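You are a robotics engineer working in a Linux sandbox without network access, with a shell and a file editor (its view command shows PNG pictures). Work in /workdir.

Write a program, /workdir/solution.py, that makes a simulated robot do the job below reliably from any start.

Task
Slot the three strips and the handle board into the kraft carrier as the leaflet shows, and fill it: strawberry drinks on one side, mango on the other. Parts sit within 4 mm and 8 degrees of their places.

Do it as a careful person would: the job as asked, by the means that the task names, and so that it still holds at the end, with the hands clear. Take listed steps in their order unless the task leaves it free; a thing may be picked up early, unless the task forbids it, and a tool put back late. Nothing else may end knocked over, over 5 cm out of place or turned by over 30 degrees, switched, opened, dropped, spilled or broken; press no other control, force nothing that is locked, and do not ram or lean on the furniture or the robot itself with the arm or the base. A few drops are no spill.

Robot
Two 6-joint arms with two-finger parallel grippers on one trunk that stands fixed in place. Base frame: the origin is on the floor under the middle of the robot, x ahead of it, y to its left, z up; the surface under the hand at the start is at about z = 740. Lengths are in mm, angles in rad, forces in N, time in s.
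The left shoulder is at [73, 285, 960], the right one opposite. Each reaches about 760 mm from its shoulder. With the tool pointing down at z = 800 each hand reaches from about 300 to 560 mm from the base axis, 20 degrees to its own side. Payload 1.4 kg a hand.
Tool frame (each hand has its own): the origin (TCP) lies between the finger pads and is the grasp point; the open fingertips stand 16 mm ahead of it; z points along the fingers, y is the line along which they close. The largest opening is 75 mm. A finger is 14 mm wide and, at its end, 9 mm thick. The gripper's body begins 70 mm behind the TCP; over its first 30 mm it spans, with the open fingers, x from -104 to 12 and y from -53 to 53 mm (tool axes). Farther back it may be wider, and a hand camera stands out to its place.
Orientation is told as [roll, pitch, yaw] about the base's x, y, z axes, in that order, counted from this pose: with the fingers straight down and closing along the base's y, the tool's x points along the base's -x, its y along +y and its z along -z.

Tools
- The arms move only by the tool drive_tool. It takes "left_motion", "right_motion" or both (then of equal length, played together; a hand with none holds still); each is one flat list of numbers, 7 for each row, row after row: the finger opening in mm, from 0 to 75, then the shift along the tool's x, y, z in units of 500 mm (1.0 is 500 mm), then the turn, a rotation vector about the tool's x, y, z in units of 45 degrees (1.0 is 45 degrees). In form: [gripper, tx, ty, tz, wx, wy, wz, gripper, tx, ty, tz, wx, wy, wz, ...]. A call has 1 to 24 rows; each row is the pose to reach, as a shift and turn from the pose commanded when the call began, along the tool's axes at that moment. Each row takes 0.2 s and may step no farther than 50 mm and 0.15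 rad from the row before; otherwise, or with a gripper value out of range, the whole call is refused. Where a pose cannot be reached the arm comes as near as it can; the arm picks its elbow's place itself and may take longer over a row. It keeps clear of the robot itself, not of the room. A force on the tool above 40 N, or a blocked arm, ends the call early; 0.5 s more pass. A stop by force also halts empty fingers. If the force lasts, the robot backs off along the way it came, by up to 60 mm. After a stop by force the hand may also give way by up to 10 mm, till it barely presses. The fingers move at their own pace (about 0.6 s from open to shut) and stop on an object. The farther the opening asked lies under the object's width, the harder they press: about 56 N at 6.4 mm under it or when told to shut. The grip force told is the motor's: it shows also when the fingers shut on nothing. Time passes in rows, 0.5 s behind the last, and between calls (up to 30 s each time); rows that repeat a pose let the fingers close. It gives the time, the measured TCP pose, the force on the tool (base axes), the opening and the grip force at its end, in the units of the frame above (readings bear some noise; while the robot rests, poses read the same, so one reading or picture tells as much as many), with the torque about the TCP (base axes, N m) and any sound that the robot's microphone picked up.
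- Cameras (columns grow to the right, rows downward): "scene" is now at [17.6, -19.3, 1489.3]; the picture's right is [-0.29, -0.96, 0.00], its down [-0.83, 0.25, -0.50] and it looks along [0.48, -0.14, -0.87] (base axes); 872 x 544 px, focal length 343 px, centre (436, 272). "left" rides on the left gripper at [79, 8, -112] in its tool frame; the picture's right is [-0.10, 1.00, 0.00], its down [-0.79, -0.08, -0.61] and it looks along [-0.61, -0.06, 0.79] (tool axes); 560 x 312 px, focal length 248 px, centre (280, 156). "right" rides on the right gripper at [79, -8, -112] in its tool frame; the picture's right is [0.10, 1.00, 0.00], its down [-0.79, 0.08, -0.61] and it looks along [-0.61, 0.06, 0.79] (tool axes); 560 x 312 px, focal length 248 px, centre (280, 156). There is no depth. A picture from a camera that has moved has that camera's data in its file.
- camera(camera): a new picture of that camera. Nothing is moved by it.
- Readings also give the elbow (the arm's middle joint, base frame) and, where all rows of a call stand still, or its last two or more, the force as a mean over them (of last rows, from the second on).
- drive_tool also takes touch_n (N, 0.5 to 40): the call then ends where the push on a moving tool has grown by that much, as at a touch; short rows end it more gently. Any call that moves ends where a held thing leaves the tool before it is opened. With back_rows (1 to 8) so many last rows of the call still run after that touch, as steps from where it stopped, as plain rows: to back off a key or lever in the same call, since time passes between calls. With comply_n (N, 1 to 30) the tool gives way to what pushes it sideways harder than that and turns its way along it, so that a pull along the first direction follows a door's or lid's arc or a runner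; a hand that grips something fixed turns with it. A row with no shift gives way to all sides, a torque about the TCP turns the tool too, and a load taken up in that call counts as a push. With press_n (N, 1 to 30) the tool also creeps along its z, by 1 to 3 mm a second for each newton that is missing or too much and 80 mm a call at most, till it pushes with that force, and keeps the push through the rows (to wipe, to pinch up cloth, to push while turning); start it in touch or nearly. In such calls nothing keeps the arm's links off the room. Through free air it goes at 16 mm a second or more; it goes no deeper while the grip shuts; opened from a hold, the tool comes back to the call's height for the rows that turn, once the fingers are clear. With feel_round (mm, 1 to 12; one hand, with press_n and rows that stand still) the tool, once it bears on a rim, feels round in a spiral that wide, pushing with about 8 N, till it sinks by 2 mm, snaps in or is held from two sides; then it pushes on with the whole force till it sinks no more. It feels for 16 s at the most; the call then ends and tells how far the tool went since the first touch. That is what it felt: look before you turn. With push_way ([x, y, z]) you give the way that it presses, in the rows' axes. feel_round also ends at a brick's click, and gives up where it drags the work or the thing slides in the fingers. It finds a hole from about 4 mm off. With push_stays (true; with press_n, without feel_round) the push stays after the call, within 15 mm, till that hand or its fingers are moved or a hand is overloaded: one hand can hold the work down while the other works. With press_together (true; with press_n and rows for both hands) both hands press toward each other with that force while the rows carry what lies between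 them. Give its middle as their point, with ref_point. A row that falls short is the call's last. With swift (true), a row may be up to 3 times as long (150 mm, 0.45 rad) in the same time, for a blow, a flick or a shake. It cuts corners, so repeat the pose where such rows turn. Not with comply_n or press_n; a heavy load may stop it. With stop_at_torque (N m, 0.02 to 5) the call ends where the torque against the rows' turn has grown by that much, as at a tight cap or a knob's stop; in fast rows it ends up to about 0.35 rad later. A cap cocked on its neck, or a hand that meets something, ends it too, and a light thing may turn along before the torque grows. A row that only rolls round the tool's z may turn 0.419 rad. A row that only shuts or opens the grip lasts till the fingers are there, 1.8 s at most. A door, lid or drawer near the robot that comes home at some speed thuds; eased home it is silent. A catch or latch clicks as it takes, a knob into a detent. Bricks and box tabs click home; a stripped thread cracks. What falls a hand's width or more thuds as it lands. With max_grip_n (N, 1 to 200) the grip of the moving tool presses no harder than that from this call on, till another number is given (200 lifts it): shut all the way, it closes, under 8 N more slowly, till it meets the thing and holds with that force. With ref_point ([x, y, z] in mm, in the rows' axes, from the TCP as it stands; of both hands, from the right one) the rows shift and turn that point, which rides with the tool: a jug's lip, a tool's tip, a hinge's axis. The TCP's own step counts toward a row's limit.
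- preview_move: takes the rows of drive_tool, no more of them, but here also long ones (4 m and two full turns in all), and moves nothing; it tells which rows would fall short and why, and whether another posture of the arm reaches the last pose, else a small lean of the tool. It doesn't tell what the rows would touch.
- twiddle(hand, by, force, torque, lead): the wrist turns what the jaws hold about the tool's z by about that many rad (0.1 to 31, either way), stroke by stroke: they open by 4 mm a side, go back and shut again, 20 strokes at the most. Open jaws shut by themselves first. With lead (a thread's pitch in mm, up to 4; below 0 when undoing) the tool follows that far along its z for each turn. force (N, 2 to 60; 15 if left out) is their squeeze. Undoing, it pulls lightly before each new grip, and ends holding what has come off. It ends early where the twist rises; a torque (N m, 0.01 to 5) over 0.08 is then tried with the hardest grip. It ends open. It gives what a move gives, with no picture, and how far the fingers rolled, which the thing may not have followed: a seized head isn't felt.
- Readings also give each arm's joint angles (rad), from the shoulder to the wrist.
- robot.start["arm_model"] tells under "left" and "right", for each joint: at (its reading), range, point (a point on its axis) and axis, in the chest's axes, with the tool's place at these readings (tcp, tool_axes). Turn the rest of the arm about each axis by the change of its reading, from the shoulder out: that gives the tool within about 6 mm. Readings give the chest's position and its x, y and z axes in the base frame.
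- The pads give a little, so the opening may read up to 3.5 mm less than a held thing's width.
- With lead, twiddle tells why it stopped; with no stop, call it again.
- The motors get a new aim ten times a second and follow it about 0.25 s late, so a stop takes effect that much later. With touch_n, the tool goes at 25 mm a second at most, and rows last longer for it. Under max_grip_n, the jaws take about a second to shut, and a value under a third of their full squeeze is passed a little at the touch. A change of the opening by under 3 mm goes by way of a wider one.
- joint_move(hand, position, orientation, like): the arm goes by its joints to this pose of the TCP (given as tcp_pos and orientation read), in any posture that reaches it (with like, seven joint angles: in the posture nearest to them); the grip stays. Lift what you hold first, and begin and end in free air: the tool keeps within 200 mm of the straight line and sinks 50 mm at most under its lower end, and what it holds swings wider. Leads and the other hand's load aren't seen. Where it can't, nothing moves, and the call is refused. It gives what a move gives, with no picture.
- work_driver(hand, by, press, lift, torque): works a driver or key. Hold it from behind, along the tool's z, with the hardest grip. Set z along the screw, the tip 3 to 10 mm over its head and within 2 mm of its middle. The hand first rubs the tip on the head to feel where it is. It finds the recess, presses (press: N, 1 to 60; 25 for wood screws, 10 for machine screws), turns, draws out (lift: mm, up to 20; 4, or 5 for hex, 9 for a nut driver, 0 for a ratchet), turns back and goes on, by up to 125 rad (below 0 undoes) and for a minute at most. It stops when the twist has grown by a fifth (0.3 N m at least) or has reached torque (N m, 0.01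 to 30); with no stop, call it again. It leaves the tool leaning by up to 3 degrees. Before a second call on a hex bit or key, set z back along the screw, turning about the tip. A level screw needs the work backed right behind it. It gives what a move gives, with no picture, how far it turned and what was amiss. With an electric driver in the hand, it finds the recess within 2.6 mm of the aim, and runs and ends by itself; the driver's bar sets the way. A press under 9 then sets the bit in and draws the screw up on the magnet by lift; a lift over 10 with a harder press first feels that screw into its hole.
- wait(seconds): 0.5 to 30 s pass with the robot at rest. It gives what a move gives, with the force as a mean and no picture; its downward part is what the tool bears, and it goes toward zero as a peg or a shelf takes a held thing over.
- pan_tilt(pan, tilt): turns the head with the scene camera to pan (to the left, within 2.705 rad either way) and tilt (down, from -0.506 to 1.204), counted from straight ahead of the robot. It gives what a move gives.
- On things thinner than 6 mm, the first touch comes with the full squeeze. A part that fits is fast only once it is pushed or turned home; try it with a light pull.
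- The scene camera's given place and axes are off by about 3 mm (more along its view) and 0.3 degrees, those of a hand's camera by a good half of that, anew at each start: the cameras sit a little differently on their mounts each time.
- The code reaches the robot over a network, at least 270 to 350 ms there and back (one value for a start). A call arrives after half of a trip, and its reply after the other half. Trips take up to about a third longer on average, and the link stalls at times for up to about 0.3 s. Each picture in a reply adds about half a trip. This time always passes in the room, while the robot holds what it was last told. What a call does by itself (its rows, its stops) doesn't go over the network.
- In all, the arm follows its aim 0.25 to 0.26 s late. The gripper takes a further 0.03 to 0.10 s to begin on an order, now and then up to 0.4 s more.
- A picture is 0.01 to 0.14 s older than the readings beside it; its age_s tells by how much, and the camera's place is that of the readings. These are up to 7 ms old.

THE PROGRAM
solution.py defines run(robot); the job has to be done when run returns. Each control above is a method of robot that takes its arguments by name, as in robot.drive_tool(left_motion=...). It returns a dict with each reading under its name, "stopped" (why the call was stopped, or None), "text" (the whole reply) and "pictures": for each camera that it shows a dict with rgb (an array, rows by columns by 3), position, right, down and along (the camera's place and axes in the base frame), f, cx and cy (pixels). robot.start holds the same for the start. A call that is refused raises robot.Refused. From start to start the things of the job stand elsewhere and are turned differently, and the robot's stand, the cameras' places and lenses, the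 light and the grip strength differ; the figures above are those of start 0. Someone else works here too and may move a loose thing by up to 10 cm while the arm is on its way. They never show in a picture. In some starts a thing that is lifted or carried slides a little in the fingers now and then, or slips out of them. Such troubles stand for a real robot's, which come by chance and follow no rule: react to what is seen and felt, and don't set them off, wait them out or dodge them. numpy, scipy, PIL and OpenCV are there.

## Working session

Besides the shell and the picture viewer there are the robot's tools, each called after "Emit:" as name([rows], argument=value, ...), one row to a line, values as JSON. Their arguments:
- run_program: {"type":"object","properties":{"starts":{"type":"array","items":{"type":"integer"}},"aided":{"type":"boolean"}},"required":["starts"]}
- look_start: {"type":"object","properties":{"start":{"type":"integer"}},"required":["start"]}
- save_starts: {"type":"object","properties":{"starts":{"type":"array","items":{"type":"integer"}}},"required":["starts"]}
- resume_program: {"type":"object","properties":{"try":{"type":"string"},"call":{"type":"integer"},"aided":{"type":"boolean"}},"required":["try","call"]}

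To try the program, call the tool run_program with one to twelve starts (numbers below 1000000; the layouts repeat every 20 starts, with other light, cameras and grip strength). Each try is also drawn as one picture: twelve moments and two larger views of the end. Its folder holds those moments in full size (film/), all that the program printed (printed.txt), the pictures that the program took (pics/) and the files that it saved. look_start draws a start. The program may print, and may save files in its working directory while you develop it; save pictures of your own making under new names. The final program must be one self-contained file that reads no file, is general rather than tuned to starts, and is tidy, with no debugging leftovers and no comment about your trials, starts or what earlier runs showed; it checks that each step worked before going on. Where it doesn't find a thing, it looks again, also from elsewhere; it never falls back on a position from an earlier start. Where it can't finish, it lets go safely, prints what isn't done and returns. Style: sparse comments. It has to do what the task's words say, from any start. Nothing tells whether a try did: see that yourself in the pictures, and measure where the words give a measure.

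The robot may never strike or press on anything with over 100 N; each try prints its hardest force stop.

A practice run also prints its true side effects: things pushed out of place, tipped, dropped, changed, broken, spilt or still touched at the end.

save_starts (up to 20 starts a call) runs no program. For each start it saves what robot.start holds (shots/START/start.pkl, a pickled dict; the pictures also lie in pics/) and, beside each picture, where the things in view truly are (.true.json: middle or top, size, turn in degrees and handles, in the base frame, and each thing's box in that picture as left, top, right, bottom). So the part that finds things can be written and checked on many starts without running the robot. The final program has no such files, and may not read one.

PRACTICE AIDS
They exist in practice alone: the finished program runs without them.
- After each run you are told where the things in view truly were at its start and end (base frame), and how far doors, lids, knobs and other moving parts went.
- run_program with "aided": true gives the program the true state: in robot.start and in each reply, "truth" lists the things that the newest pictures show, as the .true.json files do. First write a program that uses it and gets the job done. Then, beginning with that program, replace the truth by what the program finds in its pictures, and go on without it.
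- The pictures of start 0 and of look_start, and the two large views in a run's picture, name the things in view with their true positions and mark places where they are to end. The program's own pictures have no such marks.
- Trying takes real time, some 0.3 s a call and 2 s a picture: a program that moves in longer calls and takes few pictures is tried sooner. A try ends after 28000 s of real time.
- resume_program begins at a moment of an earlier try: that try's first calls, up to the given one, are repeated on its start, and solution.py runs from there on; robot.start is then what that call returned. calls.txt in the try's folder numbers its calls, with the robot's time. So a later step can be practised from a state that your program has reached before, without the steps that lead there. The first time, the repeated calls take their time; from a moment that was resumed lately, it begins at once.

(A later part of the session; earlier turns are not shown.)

```bash
cd /workdir && cat src/job.py
```

```text
STAGES = {STRIP: (50, 40, 32, 12, -2), BOARD: (58, 40, 30, 20, 10, -2), BOTTLE: (59, 48, 38, 20, -1)}


class Job(Planner):
    """The handling: every step is checked, and a Trouble leads to a new look at the whole table."""

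    def pick(self, part, arm, grip):
        holder = part.parent
        arm.span = span(part.shape, grip)
        arm.grip = opening(arm.span)
        self.travel(arm, self.headroom(arm, part.T @ grip, 30, 55, backed))
        for height in (16, 0):
            view = self.arrive(arm) if height else self.look(arm)
            self.see(view, holder or part)
            if holder and part.shape is BOTTLE:
                self.see(view, part)
            self.take_in(view, [holder or part])
            goal = backed(part.T @ grip, height)
            if not arm.settle(goal, 2.5 if height else 1.3) or arm.miss(goal) > 6 + height / 4:
                self.snags.append(part.T @ grip)
                raise Trouble('the hand does not get to a part')
        if arm.span > 50:
            arm.slide(part.T @ grip @ pose(Z * 4), free=False)
        arm.jaws(0)
        if not (arm.holding() or arm.span == CARD < arm.width):
            self.snags.append(part.T @ grip)
            part.known = False
            raise Trouble('the fingers missed a part')
        self.take(arm, part)
        above = self.headroom(arm, arm.T, 25, 75)
        if arm.slide(above, 12):
            arm.settle(above, 14)
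        self.check_load(arm)
        self.see_load(self.look(arm), part)

    def take(self, arm, part):
        """Notes that the part now rides in the fingers; a pinched card is squared up between their pads."""
        part.hand_to(arm)
        arm.load, arm.setbacks, L = part, 0, part.local
        if arm.span == CARD:
            R = turn(np.cross(L[:3, 1], Y * np.sign(L[1, 1]))) @ L[:3, :3]
            pinch = inverse(L)[:3, 3] * (1, 0, 1)
            part.local, skew = pose(-R @ pinch, R), 1 + 10 * np.linalg.norm(L[::2, 1]) ** 2
            part.loosen(spread_of(.4 * skew, 20, .4 * skew, 20, .6 * skew, 20, about=pose(pinch)))
            part.tie(arm, part.local, sigmas(99, .15, 99, .25, 99, .25))
        else:
            spin = 0 if part.shape is BOTTLE else 1.5
            part.loosen(spread_of(1, 1, .5, 1.5, 1.5, spin, about=pose(apply(inverse(L), Z * 8))))
        arm.unsettle(.5)

    def watch(self, arm, part, seat):
        """Has the other hand look at the part and its seat from the side; returns that hand in a list, if it can."""
        other, rim = self.other(arm), np.c_[rectangle(100, 80), np.full(4, RIM)]
        points = np.vstack([apply(part.T, part.shape.lines[::5, 0]), apply(seat.holder.T, rim)])
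        alike = [] if part.shape is BOTTLE else [(block_shape(178, 91, RIM), self.carrier.T)]
        worth = lambda view: self.sharpness(view, part, alike) + .5 * self.sharpness(view, seat.holder)
        arm.ahead = arm.chain.solve([self.aim(part, seat, height) for height in (0, 45)], arm.q)[0]
        placed = self.take_view(other, points, worth, (200, 380), stay=not self.troubles)
        arm.ahead = []
        if not placed:
            self.park(other)
            return []
        self.sight(part, seat, [self.arrive(other)])
        return [other]

    def unsure(self, part):
        """The doubt in where the part's foot is over the carrier."""
        J = part.against(self.carrier)[:2]
        return np.sqrt(np.linalg.eigvalsh(J @ self.belief.P @ J.T)[-1])

    def sight(self, part, seat, views):
        seen = [self.see(view, seat.holder) for view in views]
        for view in views:
            self.see_load(view, part)
        return any(seen)

    def aim(self, part, seat, height, aside=0.0):
        return seat.holder.T @ pose((0, aside * np.sign(seat.T[1, 3]), height)) @ seat.T @ inverse(part.local)

    def off(self, part, seat):
        return unstep(inverse(seat.holder.T @ seat.T) @ part.T)

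    def line_up(self, arm, part, seat, height, eyes):
        within = 1.3 if part.shape is BOTTLE else .9
        for _ in range(4):
            arm.settle(self.aim(part, seat, height), within, point=part.local[:3, 3], rise=.3)
            self.check_load(arm)
            if not self.sight(part, seat, [self.look(eye) for eye in eyes]):
                raise Trouble('no camera sees where the part is to go')
            d = self.off(part, seat)
            if np.abs(d[:2]).max() < 1.3 * within and np.abs(d[3:]).max() < .025 * within:
                break

    def lower(self, arm, part, seat, heights):
        """Lowers the part from stage to stage; returns whether nothing held it up."""
        for height in heights:
            for _ in range(2):
                ran = arm.slide(self.aim(part, seat, height), 5, free=False)
                self.check_load(arm)
                if not ran:
                    return False
                if self.off(part, seat)[2] < max(height + 3, 1.8):
                    break
            else:
                return self.off(part, seat)[2] < 7
        return True

    def approach(self, arm, part, seat):
        """The pose over the seat to come to first: high, and clear of what stands in the carrier."""
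        hover, asides = STAGES[part.shape][0], (10, 20, 30) if part.shape is BOTTLE else (0,)
        shifts = np.array([(hover + up, aside) for up in range(6, 60, 8) for aside in asides])
        poses = np.array([self.aim(part, seat, *shift) for shift in shifts])
        q, room = arm.solve(poses)
        value = np.minimum(self.clearance(arm, q)[:, 0], 16) + shifts @ (.1, -.1) + 100 * np.minimum(room, .06)
        return poses[(value - 99 * (room < 0)).argmax()]

    def jostle(self, holder):
        holder.loosen(NUDGED)
        for part in self.whole(holder)[1][1:]:
            part.loosen(spread_of(.1, .1, 0, .5, 0, 0))

    def insert(self, arm, part, seat):
        """Puts the part into its seat; returns the hands whose cameras watched."""
        hover, *stages = STAGES[part.shape]
        self.travel(arm, self.approach(arm, part, seat))
        blind = not self.sight(part, seat, [self.arrive(arm)])
        if blind:
            self.watch(arm, part, seat)
        arm.slide(self.aim(part, seat, hover + 6, 4), 15)
        self.check_load(arm)
        eyes, target = [arm], seat
        if blind or part.shape is not BOTTLE or self.unsure(part) > 1.2:
            eyes += self.watch(arm, part, seat)
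        for _ in range(5):
            self.line_up(arm, part, target, hover, eyes)
            done = self.lower(arm, part, target, stages)
            self.jostle(seat.holder)
            if done:
                self.sight(part, seat, [self.look(eyes[-1])])
                if np.abs(self.off(part, seat)[:3]).max() < 8:
                    return eyes
            if part.shape is BOTTLE:  # its label may catch on the side that it is pressed against
                shift = self.random.normal(-1.2 * unit(self.off(part, seat)[:2]), .4)
                target = Seat(seat.holder, seat.T @ pose((*shift, 0)))
            part.loosen(spread_of(.3, .1, .5, .2, 1, .2, about=inverse(part.local)))
            arm.slide(raised(arm.T, hover - self.off(part, seat)[2]), 8, free=False)
            self.check_load(arm)
            self.sight(part, seat, [self.look(eye) for eye in eyes])
        raise Trouble('a part would not go in')

    def let_go(self, arm, wider):
        arm.slide(arm.T, free=False)
        arm.jaws(arm.span + wider)
        arm.load = None
        arm.unsettle(.5)

    def release(self, arm, part, seat, eyes):
        self.let_go(arm, 9.2 if part.shape is BOTTLE else 11.5)
        play = spread_of(.8, .8, .5, 1, 1, .01) if part.shape is BOTTLE else spread_of(.6, .25, 1, .7, .7, .3)
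        part.put(raised(seat.T, FLOOR - seat.T[2, 3]), play, seat.holder)
        self.jostle(seat.holder)
        arm.slide(self.headroom(arm, arm.T, 30, 60), 12)
        view = self.look(eyes[-1])
        self.see(view, seat.holder)
        if self.measure(view, part, .42, spread_of(1, 1, 8, 2, 3, .01)) is False:
            part.known = False
            raise Trouble('a part is not in its place')

    def set_aside(self, arm):
        """Puts what the hand holds down on a bare spot, so that it can be taken with another grip."""
        part, T = arm.load, self.plan_rest(arm)
        if T is None:
            raise Trouble('there is no spot to put a part down on')
        self.travel(arm, raised(T @ inverse(part.local), 50))
        view = self.arrive(arm)
        self.take_in(view)
        self.see_load(view, part)
        short = fall(T @ inverse(part.local), arm.span)
        for height in (8, -2):
            arm.slide(raised(T @ inverse(part.local), height + short), 8, free=height > 0)
            self.check_load(arm)
        self.let_go(arm, opening(arm.span) - arm.span)
        if fallen(part):
            part.put(raised(part.T, -short), anyhow(part, 2, 2))
        else:
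            self.set_down(part, part.T)
            part.known = part.shape is BOTTLE
        arm.slide(self.headroom(arm, arm.T, 30, 70), 12)

    def hand_over(self, giver, T, grip):
        """Holds the card out at T, where the other hand takes it with that grip."""
        card, taker = giver.load, self.other(giver)
        self.park(taker)
        self.travel(giver, T @ inverse(card.local))
        taker.span, taker.grip = CARD, 22.0
        self.travel(taker, card.T @ grip @ pose(Z * -100))
        for distance in (55, 22, 0):
            self.check_load(giver)
            for arm in self.arms:
                self.see_load(self.look(arm), card)
            goal = card.T @ grip @ pose(Z * -distance)
            if taker.miss(goal) > 80:
                raise Trouble('the hands do not get to each other')
            taker.settle(goal, 1.3 + distance / 20)
        if taker.miss(card.T @ grip) > 5:
            taker.slide(taker.T @ pose(Z * -50))
            raise Trouble('the hands do not get to each other')
        taker.jaws(0)
        if not taker.holding():
            raise Trouble('the fingers missed a part')
        self.take(taker, card)
        self.let_go(giver, 17)
        giver.slide(giver.T @ pose(Z * -70), 15)
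        self.check_load(taker)
        self.see_load(self.look(taker), card)

    def deliver(self, arm):
        """Takes what the hand holds to its place or, where that grip won't do, a step nearer to it."""
        part = arm.load
        seat = arm.setbacks % 4 < 3 and self.plan_seat(arm) or arm.setbacks < 7 and self.plan_slot(arm)
        if seat:
            self.release(arm, part, seat, self.insert(arm, part, seat))
        elif part.shape is not BOTTLE and self.due(part) and arm.setbacks < 5 and (plan := self.plan_hand_over(arm)):
            self.hand_over(arm, *plan)
        else:
            self.set_aside(arm)

    def advance(self):
        """Does the next step of the job; returns False when none is left."""
        if self.busy():
            self.deliver(self.busy())
        elif all(map(self.seated, self.parts)):
            return False
        elif plan := next(filter(None, self.choices()), None):
            self.pick(*plan)
        else:
            raise Trouble('the next part is not to be seen, or out of reach')
        return True

    def withdraw(self, arm):
        """Takes the hand straight up out of whatever it was doing."""
        arm.ahead = []
        arm.jaws(arm.grip)
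        if arm.load and not arm.holding():
            arm.load.hand_to(None)
            arm.load.known, arm.load = False, None
        if not arm.load and arm.grip == 0:
            arm.jaws(min(arm.span + 12, 75))
        if arm.T[2, 3] < CLUTTER + 60:
            above = self.headroom(arm, arm.T, 10, np.clip(CLUTTER + 30 - arm.T[2, 3], 70, 130))
            if arm.slide(above, 12):
                arm.settle(above, 8)

    def take_stock(self):
        for arm in self.arms:
            self.withdraw(arm)
            if self.troubles % 3 == 2 and arm in self.calibrated:
                arm.doubt(.2)
                self.calibrated.remove(arm)
        if self.troubles > 1:
            self.turn_head()
        view = self.survey()
        self.find_holders()
        for arm in self.arms[::-1]:
            if arm not in self.calibrated:
                self.calibrate(arm)
        for part in self.parts:
            if not part.known:
                self.find_part(part, view)
        if not self.busy():
            self.clutter = Clutter(view, self.standing())

    def work(self):
        """Goes through the job, taking stock of the table at first, after any trouble and at the end."""
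        steps, most, fresh_look = 0, 0, True
        while self.troubles < 9 and steps < 30:
            try:
                if fresh_look:
                    self.take_stock()
                known = [part for part in self.parts if part.known]
                if self.advance():
                    fresh_look = not all(part.known for part in known)
                elif fresh_look:
                    return
                else:
                    fresh_look = True
            except (Trouble, self.robot.Refused, ValueError) as trouble:
                print('Looking again:', trouble)
                self.troubles, fresh_look = self.troubles + 1, True
                for arm in self.arms:
                    arm.setbacks += 1
            steps, done = steps + 1, sum(map(self.seated, self.parts))
            if done > most:
                self.troubles, self.snags, steps, most = 0, [], 0, done

    def finish(self):
        """Leaves the hands empty and clear, and tells what is not done."""
        for arm in self.arms:
            try:
                self.withdraw(arm)
                if arm.load and (slot := self.plan_slot(arm)):
                    self.release(arm, arm.load, slot, self.insert(arm, arm.load, slot))
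                elif arm.load:
                    self.set_aside(arm)
                self.park(arm)
            except (Trouble, self.robot.Refused):
                if arm.load:
                    arm.slide(raised(arm.T, TABLE - arm.T[2, 3]), 5, free=False, touch_n=10)
                    self.let_go(arm, 17)
                    self.withdraw(arm)
        names = {STRIP: 'strip', BOARD: 'handle board', BOTTLE: '{} drink'}
        undone = Counter(names[part.shape].format(self.colours[part]) for part in self.parts if not self.seated(part))
        listed = ', '.join(f'{count} x {name}' for name, count in undone.items())
        print(f'Not in place: {listed}' if undone else 'The carrier is built and filled.')


def run(robot):
    job = Job(robot)
    try:
        job.work()
    finally:
        job.finish()
```

```bash
cd /workdir && cat src/table.py src/arm.py
```

```text
class Station:
    """The robot and the things on its table: looking at them, and moving between them."""
    MARGIN = 18.0

    def __init__(self, robot):
        self.robot, self.belief, self.things = robot, Belief(), []
        self.arms = [Arm(robot, self.belief, hand) for hand in ('left', 'right')]
        self.head, self.head_given = Body(self.belief), camera_pose(robot.start['pictures']['scene'])
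        self.head.put(self.head_given, spread_of(3, 3, 4, .35, .35, .35))
        self.random, self.clutter = np.random.default_rng(0), None

    def thing(self, shape):
        self.things.append(Body(self.belief, shape))
        return self.things[-1]

    def other(self, arm):
        return self.arms[arm is self.arms[0]]

    def busy(self):
        return next((arm for arm in self.arms if arm.load), None)

    def standing(self, but=()):
        things = [(thing.shape, thing.T) for thing in self.things if thing.known and thing not in but]
        return [(TRUNK, np.eye(4)), *things]

    def look(self, arm=None, masked=True):
        name = arm.hand if arm else 'scene'
        pic = self.robot.camera(camera=name)['pictures'][name]
        if arm:
            arm.note_pose(camera_pose(pic) @ inverse(arm.mount))
        else:
            self.head.local = camera_pose(pic) @ inverse(self.head_given) @ self.head.local
            self.head_given = camera_pose(pic)
        view = View(pic, arm.camera if arm else self.head)
        if masked:
            self.mask(view)
        return view

    def mask(self, view):
        view.T = view.camera.T
        for arm in self.arms:
            balls = () if view.camera is arm.camera else np.delete(arm.bulk(arm.q)[0], np.s_[11:-4], 0)
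            load = [apply(arm.load.T, arm.load.shape.skin)] if arm.load and view.camera is self.head else []
            view.cover([apply(arm.T, hull) for hull in hand_hulls(arm.width)] + load, balls)

    def whole(self, body):
        """The shape of a body together with what stands in it, and these things."""
        inside = [thing for thing in self.things if thing.known and thing.parent is body]
        return Group([(body.shape, np.eye(4))] + [(thing.shape, thing.local) for thing in inside]), [body] + inside

    def fit(self, view, body, shape, but, extra=0.0):
        """The best fit within what is believed of the body's pose, widened by the covariance extra."""
        view.T, J = view.camera.T, body.against(view.camera)
        root = np.linalg.cholesky(J @ self.belief.P @ J.T + extra + spread_of(.2, .2, .2, .1, .1, .1))
        return search(view, shape, body.T, root, self.standing(but))

    def measure(self, view, body, need=.45, jolt=None, shape=None, but=()):
        """Fits the body to the picture and learns from it; returns whether it was there (None if it can't tell).

        jolt is the covariance of a sudden shift, which is believed only where the picture speaks clearly for it.
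        """
        shape, but = shape or body.shape, [body, *but]
        fit = self.fit(view, body, shape, but)
        if jolt is not None and fit.share < .8:
            wide = self.fit(view, body, shape, but, jolt)
            if wide.score > fit.score + 2 + .06 * wide.count and wide.share > need + .1:
                body.loosen(jolt)
                fit = wide
        if fit.count < 12 or fit.share < need:
            return False if fit.count >= 12 and fit.share < .8 * need else None
        middle = pose(shape.middle)
        if fit.rough:
            floor = spread_of(1, 1, 1, .5, .5, .5, about=middle)
            self.belief.learn(body.against(view.camera), fit.info, fit.pull, floor)
            fit = self.fit(view, body, shape, but)
        if fit.share >= need:
            far = max(1, np.linalg.norm(apply(body.T, shape.middle) - view.T[:3, 3]) / 250)
            floor = spread_of(.15, .15, .2, .15, .15, .1, about=middle) * far ** 2
            self.belief.learn(body.against(view.camera), fit.info, fit.pull, floor)
        view.T = view.camera.T
        return True

    def locate(self, view, but=()):
        """Finds roughly where the camera is, from all that stands on the table taken as one rigid thing."""
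        things = [thing for thing in self.things if thing.known and thing.shape is not LEAFLET and thing not in but
                  and thing.parent not in self.arms]
        anchor = min(things, key=lambda thing: np.linalg.norm(thing.T[:3, 3] - apply(view.T, Z * 200)))
        shape = Group([(thing.shape, inverse(anchor.T) @ thing.T) for thing in things])
        fit = self.fit(view, anchor, shape, things, spread_of(1, 1, 1, .3, .3, .3))
        if fit.share < .42 or fit.count < 80:
            return False
        self.belief.learn(anchor.against(view.camera), fit.info, fit.pull, spread_of(2, 2, 2, .6, .6, .6))
        view.T = view.camera.T
        return True

    def clearance(self, arm, q, width=None, but=()):
        """For each posture, the room to the things, above all clutter, and to the other arm."""
        T, bulk = arm.chain.frames(q)[0], arm.bulk(q)
        balls = hand_balls(arm.grip if width is None else width)
        if arm.load and arm.load not in but:
            balls = np.vstack([balls, carried(arm.load.local[None], arm.load.shape.balls)[0]])
        balls = np.concatenate([carried(T, balls), bulk[:, 7:11]], 1)
        P, r = balls[..., :3].reshape(-1, 3), balls[..., 3].ravel()
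        lowest = P[:, 2] - r
        room = np.minimum(lowest - TABLE, self.clutter.gap(P) - r) if self.clutter else lowest - TABLE
        for shape, at in self.standing([*but, arm.load]):
            near = np.abs(apply(inverse(at), P) - shape.box[0]) < shape.box[1] + r[:, None] + 30
            near = near[:, 0] & near[:, 1] & near[:, 2]
            room[near] = np.minimum(room[near], gap(shape, at, P[near]) - r[near])
        other = self.other(arm)
        mine, others = arm.bulk(arm.as_read(q)), other.bulk(other.as_read([other.q, *other.ahead])).reshape(1, -1, 4)
        arms = np.minimum(apart(mine[:, 3:], others) - 22, arm.leeway(q) + 8)
        return np.c_[np.minimum(room.reshape(len(T), -1).min(1), 30), lowest.reshape(len(T), -1).min(1) - CLUTTER, arms]

    def route(self, arm, goal):
        """Joint angles on a free way to the posture goal, or None."""
        ends = np.array([arm.q, goal])
        poses, at_ends = arm.chain.frames(ends)[0], self.clearance(arm, ends)

        def slack(q):
            away = np.linalg.norm(arm.chain.frames(q)[0][:, None, :3, 3] - poses[:, :3, 3], axis=2)
            need = np.minimum((at_ends - 1.5 + .3 * away[..., None]).min(1), self.MARGIN)
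            return (self.clearance(arm, q) - need).min(1)

        def leg(a, b):
            return np.linspace(a, b, int(np.abs((b - a) * (1.5, 1.5, 1.2, 1, 1, .6)).max() / .045) + 2)[1:]

        if slack(leg(*ends)).min() >= 0:
            return ends
        lifted, room = arm.solve(np.array([raised(T, h) for T in poses for h in (25, 50, 80, 120)]))
        around = ends[0] + self.random.random((240, 1)).round(1) * (ends[1] - ends[0])
        around[:120] = np.repeat(ends, 60, 0)
        around += self.random.normal(0, (.1, .2, .2, .2, .05, .05), (240, 6)) * self.random.uniform(.2, 1.5, (240, 1))
        around[::3, 0] -= self.random.uniform(0, .8, 80)
        around = np.clip(around, arm.chain.low + .1, arm.chain.high - .1)
        nodes = np.vstack([lifted[room > .02], around[around[:, 2] > .45]])
        nodes = np.vstack([ends, nodes[slack(nodes) > 1]])
        cost = np.linalg.norm((nodes[:, None] - nodes) * (1.5, 1.5, 1.2, .7, .7, .3), axis=2)
        queue, came = [(0, 0, 0, 0)], {}
        for _ in range(500):
            while queue and queue[0][2] in came:
                heapq.heappop(queue)
            if not queue:
                break
            _, spent, i, before = heapq.heappop(queue)
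            if i and slack(leg(nodes[before], nodes[i])).min() < 0:
                continue
            came[i] = before
            if i == 1:
                way = [1]
                while way[0]:
                    way.insert(0, came[way[0]])
                return nodes[way]
            for j in range(len(nodes)):
                heapq.heappush(queue, (spent + cost[i, j] + 1.5 * cost[j, 1], spent + cost[i, j] + .05, j, i))
        return None

    def travel(self, arm, goal):
        q, room = arm.solve(goal)
        if room[0] < 0:
            raise Trouble(f'the {arm.hand} hand cannot reach {goal[:3, 3].round()}')
        if self.clearance(arm, q)[0, 2] < self.MARGIN:
            self.park(self.other(arm))
        way = self.route(arm, q[0])
        if way is None and not self.parked(self.other(arm)) and goal is not arm.rest:
            self.park(self.other(arm))
            way = self.route(arm, q[0])
        if way is None:
            raise Trouble(f'the {arm.hand} arm finds no free way to {goal[:3, 3].round()}')
        self.drive(arm, way)

    def drive(self, arm, way):
        rows = []
        for a, b in zip(way, way[1:]):
            t = np.linspace(0, 1, int(np.abs((b - a) * (1.4, 1.4, 1.2, 1, 1, .8)).max() / .085) + 3)[1:, None]
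            rows.append(a + (b - a) * (.4 * t + .3 * (1 - np.cos(np.pi * t))))
        if not arm.follow(np.vstack(rows)):
            self.check_load(arm)
            raise Trouble(f'the {arm.hand} arm was stopped on its way')
        self.check_load(arm)

    def check_load(self, arm):
        if arm.load and not arm.holding():
            raise Trouble('a part slipped out of the fingers')

    def parked(self, arm):
        return arm.miss(arm.rest) < 50

    def park(self, arm):
        if not arm.load and not self.parked(arm):
            self.travel(arm, arm.rest)

    def stand_by(self, arm, body):
        """Has a hand wait with its load well over the table, where it hides little round the body from the head."""
        height = arm.T[2, 3] + self.MARGIN + 8 - self.clearance(arm, arm.q)[0, 1]
        spots = self.random.uniform((250, -400, height), (520, 300, height), (1500, 3))
        spots = spots[self.clutter.inland(spots) > 70]
        poses = pose(spots) @ spun(self.random.uniform(-1.2, 1.2, len(spots))) @ pose(R=arm.T[:3, :3])
        q, room = arm.solve(poses)
        eye, bulk = self.head.T[:3, 3], arm.bulk(q)[:, :, None]
        rays = unit(apply(body.T, np.pad(grid((-120, -90), (120, 90), 60), ((0, 0), (0, 1)))) - eye)
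        covered = (np.linalg.norm(np.cross(bulk[..., :3] - eye, rays), axis=3) < bulk[..., 3]).any(1).mean(1)
        value = np.minimum(self.clutter.inland(spots), 120) / 150 - 3 * covered - .1 * np.abs(q - arm.q).sum(1)
        free = (room > .08) & (self.clearance(arm, q) > self.MARGIN + 2).all(1)
        if free.any():
            self.travel(arm, poses[free][value[free].argmax()])

    def headroom(self, arm, T, low, high, way=raised):
        """The highest pose, between low and high over T, up to which the hand can rise straight."""
        poses = np.array([way(T, height) for height in np.linspace(low, high, 8)])
        reachable = np.cumprod(arm.solve(poses)[1] > .025)
        return poses[max(reachable.sum() - 1, 0)]

    def lookouts(self, arm, points, distances, margin, stay):
        """Random free poses of the hand from which the points lie in its camera's field."""
        n, middle = 1500, points.mean(0)
        draw = lambda low, high: self.random.uniform(low, high, n)
        bearing = arm.bearing(pose(middle))
        poses = hand_pose(np.zeros(3), bearing + draw(-1.6, 1.6), draw(-.1, .9), draw(-.35, .35))
        view = View(self.robot.start['pictures'][arm.hand], arm.camera)
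        view.cover([apply(arm.T, hull) for hull in hand_hulls(arm.width)], rim=6)
        view.T = arm.camera.local
        aims = view.T[:3, 3] + view.rays(np.c_[draw(90, 470), draw(50, 180)]) * draw(*distances)[:, None]
        poses[:, :3, 3] = middle - (poses[:, :3, :3] @ aims[..., None])[..., 0]
        if stay:
            poses[0] = arm.T
        U = view.pixels((points - poses[:, None, :3, 3]) @ poses[:, :3, :3])
        poses = poses[(view.open_at(U).mean(1) > .7) & ((U > 8) & (U < view.size - 8)).all((1, 2))
                      & (poses[:, 2, 3] > CLUTTER + 25)]
        if arm.load:
            poses = poses[self.clutter.inland(poses[:, :3, 3]) > 70]
        if len(poses):
            q, room = arm.solve(poses)
            poses, q = poses[room > .12], q[room > .12]
        return list(poses[(self.clearance(arm, q) > (margin, 20, self.MARGIN + 4)).all(1)]) if len(poses) else []

    def take_view(self, arm, points, worth, distances, margin=25.0, stay=True):
        """Brings the hand's camera to where it sees the points best, by worth(view); returns whether it can."""
        poses, options, view = [], [], View(self.robot.start['pictures'][arm.hand], arm.camera)
        for _ in range(5):
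            if len(poses) < 30:
                poses += self.lookouts(arm, points, distances, margin, stay)
        for T in poses[:60]:
            view.T, view.free = T @ arm.camera.local, np.ones_like(view.free)
            other = self.other(arm)
            view.cover([apply(at, hull) for at, width in ((T, arm.width), (other.T, other.width))
                        for hull in hand_hulls(width)], np.delete(other.bulk(other.q)[0], np.s_[11:-4], 0))
            options.append((worth(view) + .4 * (arm.miss(T) < 1), T))
        barred = []
        for _, T in sorted(options, key=lambda option: -option[0]):
            if arm.miss(T) < 1:
                return True
            if len(barred) < 4 and all(np.linalg.norm((T - other)[:3, 3]) > 80 for other in barred):
                way = self.route(arm, arm.solve(T)[0][0])
                if way is not None:
                    self.drive(arm, way)
                    return True
                barred.append(T)
        return False

    def sharpness(self, view, body, alike=()):
        """How well a picture from there would fix the body's pose; edges in front of alike things count little."""
        mid, half = view.marks(body.shape, body.T, self.standing([body]), 10.0)
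        U, _, normals = view.normals(body.T, mid, half)
        scale = np.repeat([1, body.shape.radius / 2], 3)
        J = view.jacobian(body.T, mid, normals) @ carry(pose(-body.shape.middle)) / scale
        J[hidden(view.T[:3, 3], view.on_level(U, TABLE), alike)] *= .5
        return -np.log(np.trace(np.linalg.inv(J.T @ J + np.eye(6) / 9)))


class Arm:
    """One arm: where its hand truly is, and moves that make up for the friction in its joints."""
    OFFSET, PLAY = np.array([22, 18, 18, 32, 30, 50]) * 1e-3, np.array([2, 3, 3, 3, 3, 4]) * 1e-3
    GUARD = guard_balls()

    def __init__(self, robot, belief, hand):
        self.robot, self.belief, self.hand = robot, belief, hand
        self.side = 1 if hand == 'left' else -1
        self.chain, self.grip, self.ahead = Chain(robot.start, hand), 75.0, []
        self.load, self.span, self.setbacks = None, 0.0, 0
        self.rest = hand_pose((235, 410 * self.side, 985), .4 * self.side, .1)
        self.offset = belief.reserve(self.OFFSET)
        self.play, self.lash = belief.reserve(self.PLAY), belief.reserve([.003])[0]
        self.friction = np.ones(6)
        self.read, self.flank, self.cached = np.array(robot.start[hand + '_joint angles'])[self.chain.used], 0.0, None
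        self.note(robot.start)
        self.aim = self.read.copy()
        self.mount = inverse(self.chain.forward(self.read)) @ camera_pose(robot.start['pictures'][hand])
        self.camera, self.fingers = Body(belief), Body(belief)
        self.fingers.put(np.eye(4), 0, self)
        self.camera.put(self.mount, spread_of(1.5, 1.5, 1.8, .17, .17, .17), self)

    @property
    def q(self):
        x = self.belief.x
        return self.read + x[self.offset] + x[self.play] - np.eye(6)[0] * x[self.lash] * self.flank

    def bearing(self, T):
        return np.arctan2(*(T[:3, 3] - self.chain.points[0])[1::-1])

    def as_read(self, q):
        return np.asarray(q) - self.belief.x[self.offset]

    def frames(self):
        q = self.q
        if self.cached is None or (self.cached[0] != q).any():
            self.cached = q, [part[0] for part in self.chain.frames(q)]
        return self.cached[1]

    @property
    def T(self):
        return self.frames()[0]

    def jacobian(self):
        T, points, axes = self.frames()
        joints = np.vstack([(np.cross(axes, T[:3, 3] - points) @ T[:3, :3]).T, (axes @ T[:3, :3]).T])
        J = np.zeros((6, STATES))
        J[:, self.offset] = J[:, self.play] = joints
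        J[:, self.lash] = -joints[:, 0] * self.flank
        return J

    def bulk(self, q):
        """Balls (x, y, z, radius) round the links and the hand, for each posture."""
        T, points, _ = self.chain.frames(q)
        links = [points[:, i] + (points[:, i + 1] - points[:, i]) * t
                 for i, n in enumerate((1, 4, 4, 1, 1)) for t in np.arange(n) / n]
        hand = carried(T, hand_bulk(self.width))
        return np.concatenate([np.dstack([np.stack(links, 1), np.full((len(T), len(links)), 48)]), hand], 1)

    def unsettle(self, amount):
        """Forgets part of what is known of the joints' play."""
        keep, belief = np.exp(-.5 * amount ** 2), self.belief
        belief.x[self.play] *= keep
        belief.P[self.play] *= keep
        belief.P[:, self.play] *= keep
        belief.P[self.play, self.play] += (1 - keep ** 2) * self.PLAY ** 2

    def doubt(self, share):
        self.belief.P[self.offset, self.offset] += (share * self.OFFSET) ** 2

    def note_pose(self, T):
        read = self.chain.solve(T, self.read)[0][0]
        moved, self.read = read - self.read, read
        self.flank = np.clip(self.flank + moved[0] / .0035, -1, 1)
        self.unsettle(np.linalg.norm(moved) / .5 + min(.2, 40 * np.abs(moved).max()))

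    def note(self, reply):
        R = Rotation.from_euler('xyz', reply[self.hand + '_orientation']).as_matrix()
        self.note_pose(pose(reply[self.hand + '_tcp_pos'], R @ DOWN))
        self.width, self.lift = reply[self.hand + '_gripper_width'], reply[self.hand + '_wrist_force'][2]

    def leeway(self, q):
        """How much nearer to the robot's own body the hand may come, for each posture."""
        T, points, _ = self.chain.frames(self.as_read(q))
        balls = carried(T, self.GUARD)
        trunk = gap(TRUNK, np.eye(4), balls[..., :3].reshape(-1, 3)).reshape(len(T), -1)
        shoulder = np.linalg.norm(balls[..., :3] - points[:, 1:2], axis=2) - 42
        return (np.minimum(trunk, shoulder) - balls[..., 3]).min(1)

    def solve(self, goals):
        """True joint angles for the poses, and the room that is left to the joints' limits and the robot's body."""
        q, room = self.chain.solve(goals, offset=self.belief.x[self.offset])
        room[room > 0] = np.minimum(room[room > 0], (self.leeway(q)[room > 0] - 2) / 70)
        return q, room

    def send(self, aims, **options):
        """Commands rows of joint angles; returns whether they ran through."""
        for first in range(0, len(aims), 24):
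            part, back = aims[first:first + 24], inverse(self.chain.forward(self.aim))
            rows = [[self.grip, *unstep(back @ T) / np.repeat([500, np.pi / 4], 3)] for T in self.chain.frames(part)[0]]
            reply = self.robot.drive_tool(**{self.hand + '_motion': np.ravel(rows).tolist()}, **options)
            self.note(reply)
            self.aim = part[-1].copy()
            if reply['stopped'] or 'out of reach' in reply['text']:
                self.aim = self.read.copy()
                return False
        return True

    def paced(self, aims):
        """The same rows, with more put in wherever a step is too long for one row."""
        aims = np.vstack([self.aim, aims])
        T, out = self.chain.frames(aims)[0], []
        for a, b, A, B in zip(aims, aims[1:], T, T[1:]):
            d = unstep(inverse(A) @ B)
            n = int(max(np.linalg.norm(d[:3]) / 45, np.linalg.norm(d[3:]) / .14)) + 1
            out.append(np.linspace(a, b, n + 1)[1:])
        return np.vstack(out)

    def band(self, q):
        """How far each joint stays behind its aim; the shoulder's friction grows with the arm's reach."""
        T, points, _ = self.chain.frames(q)
        reach = np.linalg.norm((T[0, :3, 3] - 130 * T[0, :3, 2] - points[0, 1])[:2])
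        return self.friction * np.array([4, .039 * max(reach, 170), 7.3, 5, 7.5, 7.5]) * 1e-3

    def follow(self, path, free=True, **options):
        """Runs along true joint angles; each joint's aim leads it by its dead band."""
        start, lash, x = self.read, abs(self.belief.x[self.lash]), self.belief.x
        last, way, aims, band = self.q, np.zeros(6), [], self.band(path[-1])
        rest = start + np.clip(self.aim - start, -band, band)
        for q in path:
            moving = np.abs(q - last) > .0009
            last, way = np.where(moving, q, last), np.where(moving, np.sign(q - last), way)
            aim = last - x[self.offset] - x[self.play] + way * (band + np.eye(6)[0] * lash)
            aims.append(np.where(way == 0, rest, aim))
        if not self.send(self.paced(aims), **options):
            return False
        if free:
            lead = self.aim - self.read
            ran = (np.abs(self.read - start) > .003) & (way != 0)
            miss = np.where(ran, lead - way * band, lead - np.clip(lead, -1.3 * band, 1.3 * band))
            small = np.clip(miss, -.005, .005)
            self.aim -= miss - .7 * small
            self.friction = np.clip(self.friction + .06 * way * small * ran / band, .7, 1.5)
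        return True

    def slide(self, goal, pace=25.0, **options):
        """Moves the hand along a straight line, pace mm to the row."""
        T = self.T
        d = unstep(inverse(T) @ goal)
        rows = int(max(np.linalg.norm(d[:3]) / pace, np.linalg.norm(d[3:]) / .08)) + 1
        t = np.linspace(0, 1, rows + 1 + (rows > 1))[1:]
        poses = np.array([T @ step(d * s) for s in .5 * t + .25 * (1 - np.cos(np.pi * t))])
        return self.follow(self.chain.solve(poses, self.q)[0], **options)

    def miss(self, goal, point=(0, 0, 0), rise=1.0):
        """How far the point of the hand, and things 40 mm round it, are from the goal; height counts rise times."""
        shift = (apply(goal, point) - apply(self.T, point)) * (1, 1, rise)
        return np.hypot(np.linalg.norm(shift), 40 * np.linalg.norm(turn_vector(goal[:3, :3].T @ self.T[:3, :3])))

    def settle(self, goal, within, point=(0, 0, 0), rise=1.0):
        """Brings the hand to the goal as nearly as it goes; returns whether nothing held it up."""
        for _ in range(4):
            if self.miss(goal, point, rise) < within:
                break
            if not self.slide(goal) or self.lift > 4.5 and self.T[2, 3] > goal[2, 3] + 2.5:
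                return False
        return True

    def jaws(self, opening, **options):
        self.grip = float(opening)
        self.send(self.aim[None], **options)

    def holding(self):
        return max(self.span - 6, .45) < self.width < self.span + max(2.5, min(40 - self.span, self.span / 2))
```

```bash
cd /workdir && cat src/plan.py; ls runs | tail -5; ls runs/054* | head -30
```

```text
TILTS, SWINGS = np.radians(np.arange(-14, 57, 7)), np.radians(np.arange(-105, 106, 15))
SHORTS = np.array([0.0, 16.0])  # a hand that can't get down behind the handle lets a bottle slide the last bit
USELESS = -50.0
Seat = namedtuple('Seat', 'holder T')


def heading(T):
    """Which way a hand faces."""
    return np.arctan2(-T[0, 1], T[1, 1])


def backed(T, height):
    """Poses of the hand drawn back upward, within the plane of its pads."""
    out, y = np.array(T), T[..., :3, 1]
    out[..., :3, 3] += height * unit(Z - y * y[..., 2:])
    return out


def span(shape, grip):
    """How wide a part is between the fingers."""
    if shape is BOTTLE:
        return 24.8 if grip[2, 3] > 70 else 38.4
    return CARD if abs(grip[1, 1]) > .7 else 54.0


def opening(width):
    """How far the fingers open on their way to a part that is so wide."""
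    return width + (19.5 if width == CARD else 13 if 30 < width < 50 else 17)


def fall(T, width):
    """How much higher than T the hand has to let go, so that its fingers stay off the table."""
    balls = carried(T[None], hand_balls(opening(width)))[0]
    return np.clip(TABLE - (balls[:, 2] - balls[:, 3]).min(), 0, 14)


def cap_grip(tilt):
    """The hand's pose on a bottle's cap, with the fingertips just clear of its shoulder."""
    overlap = np.maximum((7.2 - 7 * np.abs(np.sin(tilt))) / np.cos(tilt), 3)
    return hand_pose((0, 0, 81.7), 0, tilt) @ pose(vector(1, 0, overlap - 14.5))


def top_grips(shape, places=None):
    """Grips on a card's top edge, and how well each is liked."""
    height, usual = (51, (10,)) if shape is STRIP else (106, (-35, -18, 0, 15))
    flip, tilt, along = np.reshape(np.meshgrid((0, np.pi), np.arange(-10, 71, 5), places or usual), (3, -1))
    liking = -abs(tilt - 12) / 10 - np.maximum(tilt - 45, 0) / 5 - abs(along) / 25
    return spun(flip) @ hand_pose(vector(along, 0, height), 0, np.radians(tilt)), liking


def bottle_holds(draw):
    """Random grips on a bottle's cap, from which it can go straight to its place, and round its body."""
    yield spun(draw(0, 2 * np.pi)) @ cap_grip(draw(TILTS[0], TILTS[-1])), 6
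    yield spun(draw(0, 2 * np.pi)) @ hand_pose(Z * 50, 0, draw(.87, 1.0)) @ pose(Z * -3), -2
    for _ in range(3):
        height, tilt, back = draw(8, 56), draw(.7, 2.5), draw(3, 9)
        grips = spun(draw(0, 2 * np.pi)) @ hand_pose(vector(0, 0, height), 0, tilt * np.sign(draw(-1, 1)))
        yield grips @ pose(vector(0, 0, -back)), -6 - abs(height - 40) / 7 - 3 * abs(tilt - np.pi / 2) - back / 2


def card_holds(shape, draw):
    """Random pinches of a card's top, ends and foot, square or askew, and grips across it for when it lies flat."""
    end, flip = shape.lines[..., 0].max(), lambda: spun(np.pi * (draw(0, 1) < .5))
    side, along, tilt = np.sign(draw(-1, 1)), draw(8, 28), draw(-.2, 1.2)
    top = (side * along, shape.lines[..., 2].max() - 2.5, tilt, 6 - 5 * abs(tilt - .2) - along / 25)
    ends = (side * (end - 3), draw(14, 40), draw(-.9, .9) - side * np.pi / 2, -1)
    for x, z, tilt, liking in (top, ends, (draw(-30, 30), 3, np.pi + draw(-.6, .6), -1)):
        skew = draw(-.6, .6) * (draw(0, 1) < .7)
        grips = flip() @ hand_pose(vector(x, 0, z), 0, tilt) @ pose(Z * 6, turn(vector(skew, 0, 0))) @ pose(Z * -6)
        yield grips, liking - 10 * abs(skew)
    along, tilt, depth = draw(16, 34) if shape is STRIP else draw(68, 77), draw(-.3, .5), np.maximum(draw(-10, 6), -.5)
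    inward = draw(0, 1) < .4
    across = pose(vector(along * side, 0, 27), turn(X * np.pi / 2))
    across = across @ hand_pose(vector(0, 0, -depth), np.pi * ((side < 0) ^ inward))
    grips = flip() @ across @ pose(vector(0, 0, -5 * abs(tilt)), turn(vector(0, -tilt, 0))) @ pose(Z * -15)
    yield grips, np.minimum(depth, 3) - 10 * abs(tilt) - 4 - 9 * inward


class Planner(Scout):
    """Chooses hands, grips and places. Grips are poses of the hand in the part's frame."""

    def __init__(self, robot):
        super().__init__(robot)
        self.cell, self.troubles, self.snags = None, 0, []

    def rate(self, arm, poses, rise, width, but=()):
        """How good each pose of the hand is, by its room to the joints' limits and to the things.

        Poses like those that have failed count less, and after a trouble chance has a say too.
        """
        q, room = arm.solve(np.concatenate([poses, backed(poses, rise)]))
        room, value = room.reshape(2, -1).min(0), np.full(len(poses), -99.0)
        good = np.flatnonzero(room > .02)
        if len(good):
            free = self.clearance(arm, q[good], width, but)[:, 0]
            value[good] = np.where(free > 1, 25 * np.minimum(room[good], .2) + .4 * np.minimum(free, 10), -99)
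        for snag in self.snags:
            value -= 8 * (np.linalg.norm((poses - snag)[:, :3] * (1, 1, 1, 1 / 40), axis=(1, 2)) < .8)
        return value + self.random.normal(0, .3 * min(self.troubles, 4), len(value))

    def rate_picks(self, arm, part, poses, rise, width):
        """The same for taking hold of the part, with nothing else between the fingertips."""
        between = carried(poses, beads([(0, -width / 2, 13), (0, width / 2, 13)], 3))[..., :3].reshape(-1, 3)
        room = np.min([gap(shape, T, between) for shape, T in self.standing([part])], 0).reshape(len(poses), -1)
        return self.rate(arm, poses, rise, width, [part]) - 99 * (room.min(1) <= 0)

    def rate_seats(self, arm, part, seats, grips):
        """How good each seat is with each grip."""
        if not seats:
            return np.full((1, len(grips)), -99.0)
        poses = np.array([self.carrier.T @ seat @ G for seat in seats for G in grips])
        width, but = (34, [part]) if part.shape is BOTTLE else (12, [part, self.carrier, *self.strips])
        return self.rate(arm, poses, 68, width, but).reshape(len(seats), -1)

    def plan_card(self, card):
        """The worth of the best way to take an upright card straight to its place, the hand for it and its grip.

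        A card has play in its slot, so a hand that can hardly reach it may lean a little.
        """
        grips, liking = top_grips(card.shape)
        options, pinches = [], grips[:, :3, 3] + 8 * grips[:, :3, 2]
        for arm in self.arms:
            onward = liking + self.rate_seats(arm, card, self.open_seats(card), grips).max(0)
            for lean in (0, -4, 4, -8, 8):
                leant = pose(pinches, turn(X * np.radians(lean))) @ pose(-pinches) @ grips
                value = onward + self.rate_picks(arm, card, card.T @ leant, 30, 22) - abs(lean) / 2
                options.append((value.max(), arm, leant[value.argmax()]))
        return max(options, key=lambda option: option[0])

    def plan_rescue(self, part, T, least=USELESS):
        """The same for getting any hold of a part that lies or leans at T, with grips liked at least so well."""
        count, dislike, steepest = (2000, 12, .38) if part.shape is BOTTLE else (800, 2, .85)
        options, draw = [(-99, None, None)], lambda low, high: self.random.uniform(low, high, count)
        for grips, liking in bottle_holds(draw) if part.shape is BOTTLE else card_holds(part.shape, draw):
            poses = T @ grips
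            slant = np.abs(poses[:, 2, 1])
            liking = liking - dislike * slant
            k = np.flatnonzero((poses[:, 2, 2] < -.5) & (slant < steepest) & (liking > least))
            for arm in self.arms if len(k) else ():
                value = self.rate_picks(arm, part, poses[k], 40, opening(span(part.shape, grips[0]))) + liking[k]
                options.append((value.max(), arm, grips[k[value.argmax()]]))
        return max(options, key=lambda option: option[0])

    def cap_grips(self, T, rise, width, but):
        """For each hand and tilt, how good the best heading is for holding a bottle at T, and that grip."""
        worths, best = [], []
        for arm in self.arms:
            grips = spun(arm.bearing(T) - yaw_of(T) + SWINGS) @ cap_grip(TILTS)[:, None]
            value = self.rate(arm, T @ grips.reshape(-1, 4, 4), rise, width, but).reshape(len(TILTS), -1)
            value -= .5 * np.abs(SWINGS) + 2 * np.abs(TILTS - .25)[:, None]
            worths.append(value.max(1))
            best.append(grips[np.arange(len(TILTS)), value.argmax(1)])
        return np.concatenate(worths), np.concatenate(best)

    def cell_grips(self, cell, but):
        """For each hand and tilt, how good it is for putting a bottle into the cell."""
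        return np.max([self.cap_grips(raised(self.carrier.T @ cell, h), 70, 34, but)[0] - h / 2 for h in SHORTS], 0)

    def plan_bottle(self, bottles):
        """Which of these upright bottles of one flavour to take next, the hand for it and its grip; or None."""
        cells = self.open_seats(bottles[0])
        if not cells:
            return None
        picks = [self.cap_grips(b.T, 50, 42, [b]) for b in bottles]
        places = [self.cell_grips(cell, bottles) for cell in cells]
        total = np.array([[pick[0] + place for place in places] for pick in picks])
        i, j = max(zip(*linear_sum_assignment(-total.max(2))), key=lambda pair: total[pair].max())
        k = total[i, j].argmax()
        if total[i, j, k] < USELESS:
            i, k = np.unravel_index(np.argmax([pick[0] for pick in picks]), (len(picks), 2 * len(TILTS)))
        self.cell = cells[j]
        return (bottles[i], self.arms[k // len(TILTS)], picks[i][1][k]) if picks[i][0][k] > USELESS else None

    def plan_any(self, part):
        value, arm, grip = (-99, None, None) if part.shape is BOTTLE or fallen(part) else self.plan_card(part)
        if value < USELESS:
            value, arm, grip = self.plan_rescue(part, part.T)
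        return (part, arm, grip) if value > USELESS else None

    def choices(self):
        """Plans for the next part, the most pressing first: what lies in the carrier, the cards, the drinks."""
        waiting = [part for part in self.parts if not self.seated(part)]
        yield from (self.plan_any(part) for part in waiting if part.known and part.parent is self.carrier)
        if waiting[0].shape is not BOTTLE:
            cards = [part for part in waiting if part.known and self.due(part)]
            yield from map(self.plan_any, sorted(cards, key=fallen))
            return
        for bottles in self.bottles.values():
            bottles = [b for b in bottles if b.known and b in waiting]
            if not all(map(fallen, bottles)):
                yield self.plan_bottle([b for b in bottles if not fallen(b)])
            yield from map(self.plan_any, bottles)

    def due(self, part):
        return all(map(self.seated, {STRIP: [], BOARD: self.strips, BOTTLE: self.cards}[part.shape]))

    def plan_seat(self, arm):
        """The seat for what the hand holds, as it now sits in the fingers; or None."""
        part, seats, grip, liking = arm.load, self.open_seats(arm.load), inverse(arm.load.local), 0
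        if not seats or not self.due(part) or grip[2, 3] < 2 * part.shape.middle[2] - 14:
            return None
        if part.shape is BOTTLE:
            ahead = arm.bearing(self.carrier.T) - yaw_of(self.carrier.T) - heading(grip)
            swings, meant = np.radians(np.arange(-110, 111, 5)), seats[0] if self.cell is None else self.cell
            liking = -.5 * (np.abs(swings) + SHORTS[:, None])
            liking = np.ravel([liking - 20 * (not np.allclose(cell, meant)) for cell in seats])
            seats = [raised(cell, h) @ spun(ahead + a) for cell in seats for h in SHORTS for a in swings]
        value = self.rate_seats(arm, part, seats, [grip])[:, 0] + liking
        return Seat(self.carrier, seats[value.argmax()]) if value.max() > USELESS else None

    def plan_slot(self, arm):
        """A slot of the rack or the stand that a card in the hand can go back into; or None."""
        if arm.load.shape is BOTTLE:
            return None
        card, (holder, slots) = arm.load, self.slots[arm.load.shape]
        slots = [T @ spun(a) for T in self.vacant(slots, holder, card) for a in (0, np.pi)]
        value = self.rate(arm, holder.T @ np.array(slots) @ inverse(card.local), 68, 14, [card])
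        return Seat(holder, slots[value.argmax()]) if holder.known and value.max() > USELESS else None

    def clear_spots(self, view, radius):
        """Spots on the table with nothing but its bare top round them."""
        spots, disc = grid((240, -420), (540, 320), 12.0), grid((-4, -4), (4, 4), 1) / 4
        disc = np.pad(radius * disc[np.linalg.norm(disc, axis=1) <= 1], ((0, 0), (0, 1)))
        spots = spots[lookup(view, view.tints['table'], on_table(spots)[:, None] + disc, 1).min(1) > .3]
        spots = spots[np.minimum(self.clutter.gap(on_table(spots)), self.clutter.inland(spots)) > radius + 4]
        for shape, T in self.standing([arm.load for arm in self.arms]):
            spots = spots[gap(shape, T, on_table(spots, 15)) > radius + 6]
        return spots

    def onward(self, part, T, cells):
        """How well a part could be taken on from the pose T; cells tells how each cap grip suits the carrier."""
        if T[2, 2] < .9:
            return self.plan_rescue(part, T, -4 if part.shape is BOTTLE else USELESS)[0]
        return 30 + (self.cap_grips(T, 50, 42, [part])[0] + cells).max() if part.shape is BOTTLE else -15

    def plan_rest(self, arm):
        """A pose on the table for what the hand holds, from which it can best be taken on; or None."""
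        part, grip, options, cells = arm.load, inverse(arm.load.local), [(-200, None)], np.full(2 * len(TILTS), -20)
        if part.shape is BOTTLE:
            rests = [pose(R=turn(Y * a)) @ spun(-heading(grip)) for a in (0, np.pi / 2, -np.pi / 2)]
            for cell in self.open_seats(part):
                cells = np.maximum(cells, self.cell_grips(cell, [part]))
        else:
            rests = [pose(R=turn(X * a)) for a in (0, np.pi / 2, -np.pi / 2)]
        view = self.look()
        for rest in rests:
            spots = self.clear_spots(view, 28 if part.shape is BOTTLE and rest[2, 2] > .9 else part.shape.radius)
            if (rest @ grip)[2, 2] > -.4 or not len(spots):
                continue
            rest = pose(np.r_[-apply(rest, part.shape.middle)[:2], part.shape.depth(rest[None, :3, :3])]) @ rest
            spots = self.random.choice(spots, 1200)
            poses = pose(on_table(spots)) @ spun(self.random.uniform(-np.pi, np.pi, len(spots))) @ rest
            hands = raised(poses @ grip, 2 + fall(poses[0] @ grip, arm.span))
            value = self.rate(arm, hands, 50, opening(arm.span), [part])
            value += np.minimum(self.clutter.inland(spots), 120) / 30 - np.hypot(*(spots - arm.T[:2, 3]).T) / 100
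            order = np.argsort(-value)[:np.sum(value > USELESS)]
            firsts = np.sort(np.unique(spots[order] // 45 @ (1, 100), return_index=True)[1])
            for k in [*order[firsts[:40]], *order[1:50:5]]:
                options.append((value[k] + self.onward(part, poses[k], cells), poses[k]))
        return max(options, key=lambda option: option[0])[1]

    def plan_hand_over(self, giver):
        """A pose in the open for the card that the hand holds, and the other hand's grip on its top edge; or None."""
        card, taker, held = giver.load, self.other(giver), inverse(giver.load.local)
        grips, value = top_grips(card.shape, (-24, -12, 12, 22) if card.shape is STRIP else None)
        between = apart(carried(grips, hand_balls(22)), carried(held[None], hand_balls(giver.span)))
        value += np.maximum(self.rate_seats(taker, card, self.open_seats(card), grips).max(0), -20)
        value += .4 * np.minimum(between, 40) - 99 * (between < 20)
        options = [(USELESS, None)]
        for k in np.argsort(-value)[:12:2]:
            R = Rotation.from_quat(self.random.normal(size=(8000, 4))).as_matrix()
            poses = pose(self.random.uniform((290, -90, 930), (410, 90, 1010), (8000, 3)) - R @ card.shape.middle, R)
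            mine, its = (poses @ held)[:, :3, 2], (poses @ grips[k])[:, :3, 2]
            poses = poses[(np.maximum(mine[:, 2], its[:, 2]) < -.2) & ((its - mine)[:, 1] * giver.side > 0)]
            if value[k] < USELESS or not len(poses):
                continue
            given, room = giver.solve(poses @ held)
            worth = value[k] + 25 * np.minimum(room, .25) - 99 * (room < .08)
            for distance, need in ((0, 12), (100, self.MARGIN + 28)):
                q, room = taker.solve(poses @ grips[k] @ pose(Z * -distance))
                bulks = [np.delete(arm.bulk(arm.as_read(at)), np.s_[15:21] if distance == 0 else [], 1)[:, 3:]
                         for arm, at in ((giver, given), (taker, q))]
                worth += 12 * np.minimum(room, .25) - 99 * ((room < .08) | (apart(*bulks) < need))
            options.append((worth.max(), (poses[worth.argmax()], grips[k])))
        return max(options, key=lambda option: option[0])[1]
054_start215
054_start216
054_start217
054_start218
054_start219
runs/054_start210:
calls.txt
film
film.png
pics
printed.txt
solution.py

runs/054_start211:
calls.txt
film
film.png
pics
printed.txt
solution.py

runs/054_start212:
calls.txt
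film
film.png
pics
printed.txt
solution.py

runs/054_start213:
calls.txt
film
film.png
pics
printed.txt
```

```bash
cd /workdir && cat runs/054_start211/printed.txt | head -60; wc -l runs/054_start211/calls.txt; ls runs/054_start211/pics | sed -n 1,5p; grep -n "" runs/054_start211/calls.txt | sed -n 1,5p | cut -c1-300; ls runs | grep 114
```

```text
Looking again: a part slipped out of the fingers
Looking again: the next part is not to be seen, or out of reach
Looking again: the next part is not to be seen, or out of reach
Looking again: the next part is not to be seen, or out of reach
Looking again: the next part is not to be seen, or out of reach
Looking again: the next part is not to be seen, or out of reach
Looking again: the next part is not to be seen, or out of reach
Looking again: the next part is not to be seen, or out of reach
Looking again: the next part is not to be seen, or out of reach
Looking again: the next part is not to be seen, or out of reach
Not in place: 1 x strawberry drink
576 runs/054_start211/calls.txt
000_left.json
000_left.png
000_right.json
000_right.png
000_scene.json
1:1 1.0 s drive_tool
2:2 2.0 s drive_tool
3:3 7.7 s drive_tool
4:4 12.1 s drive_tool
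5:5 12.5 s camera
043_start114
```

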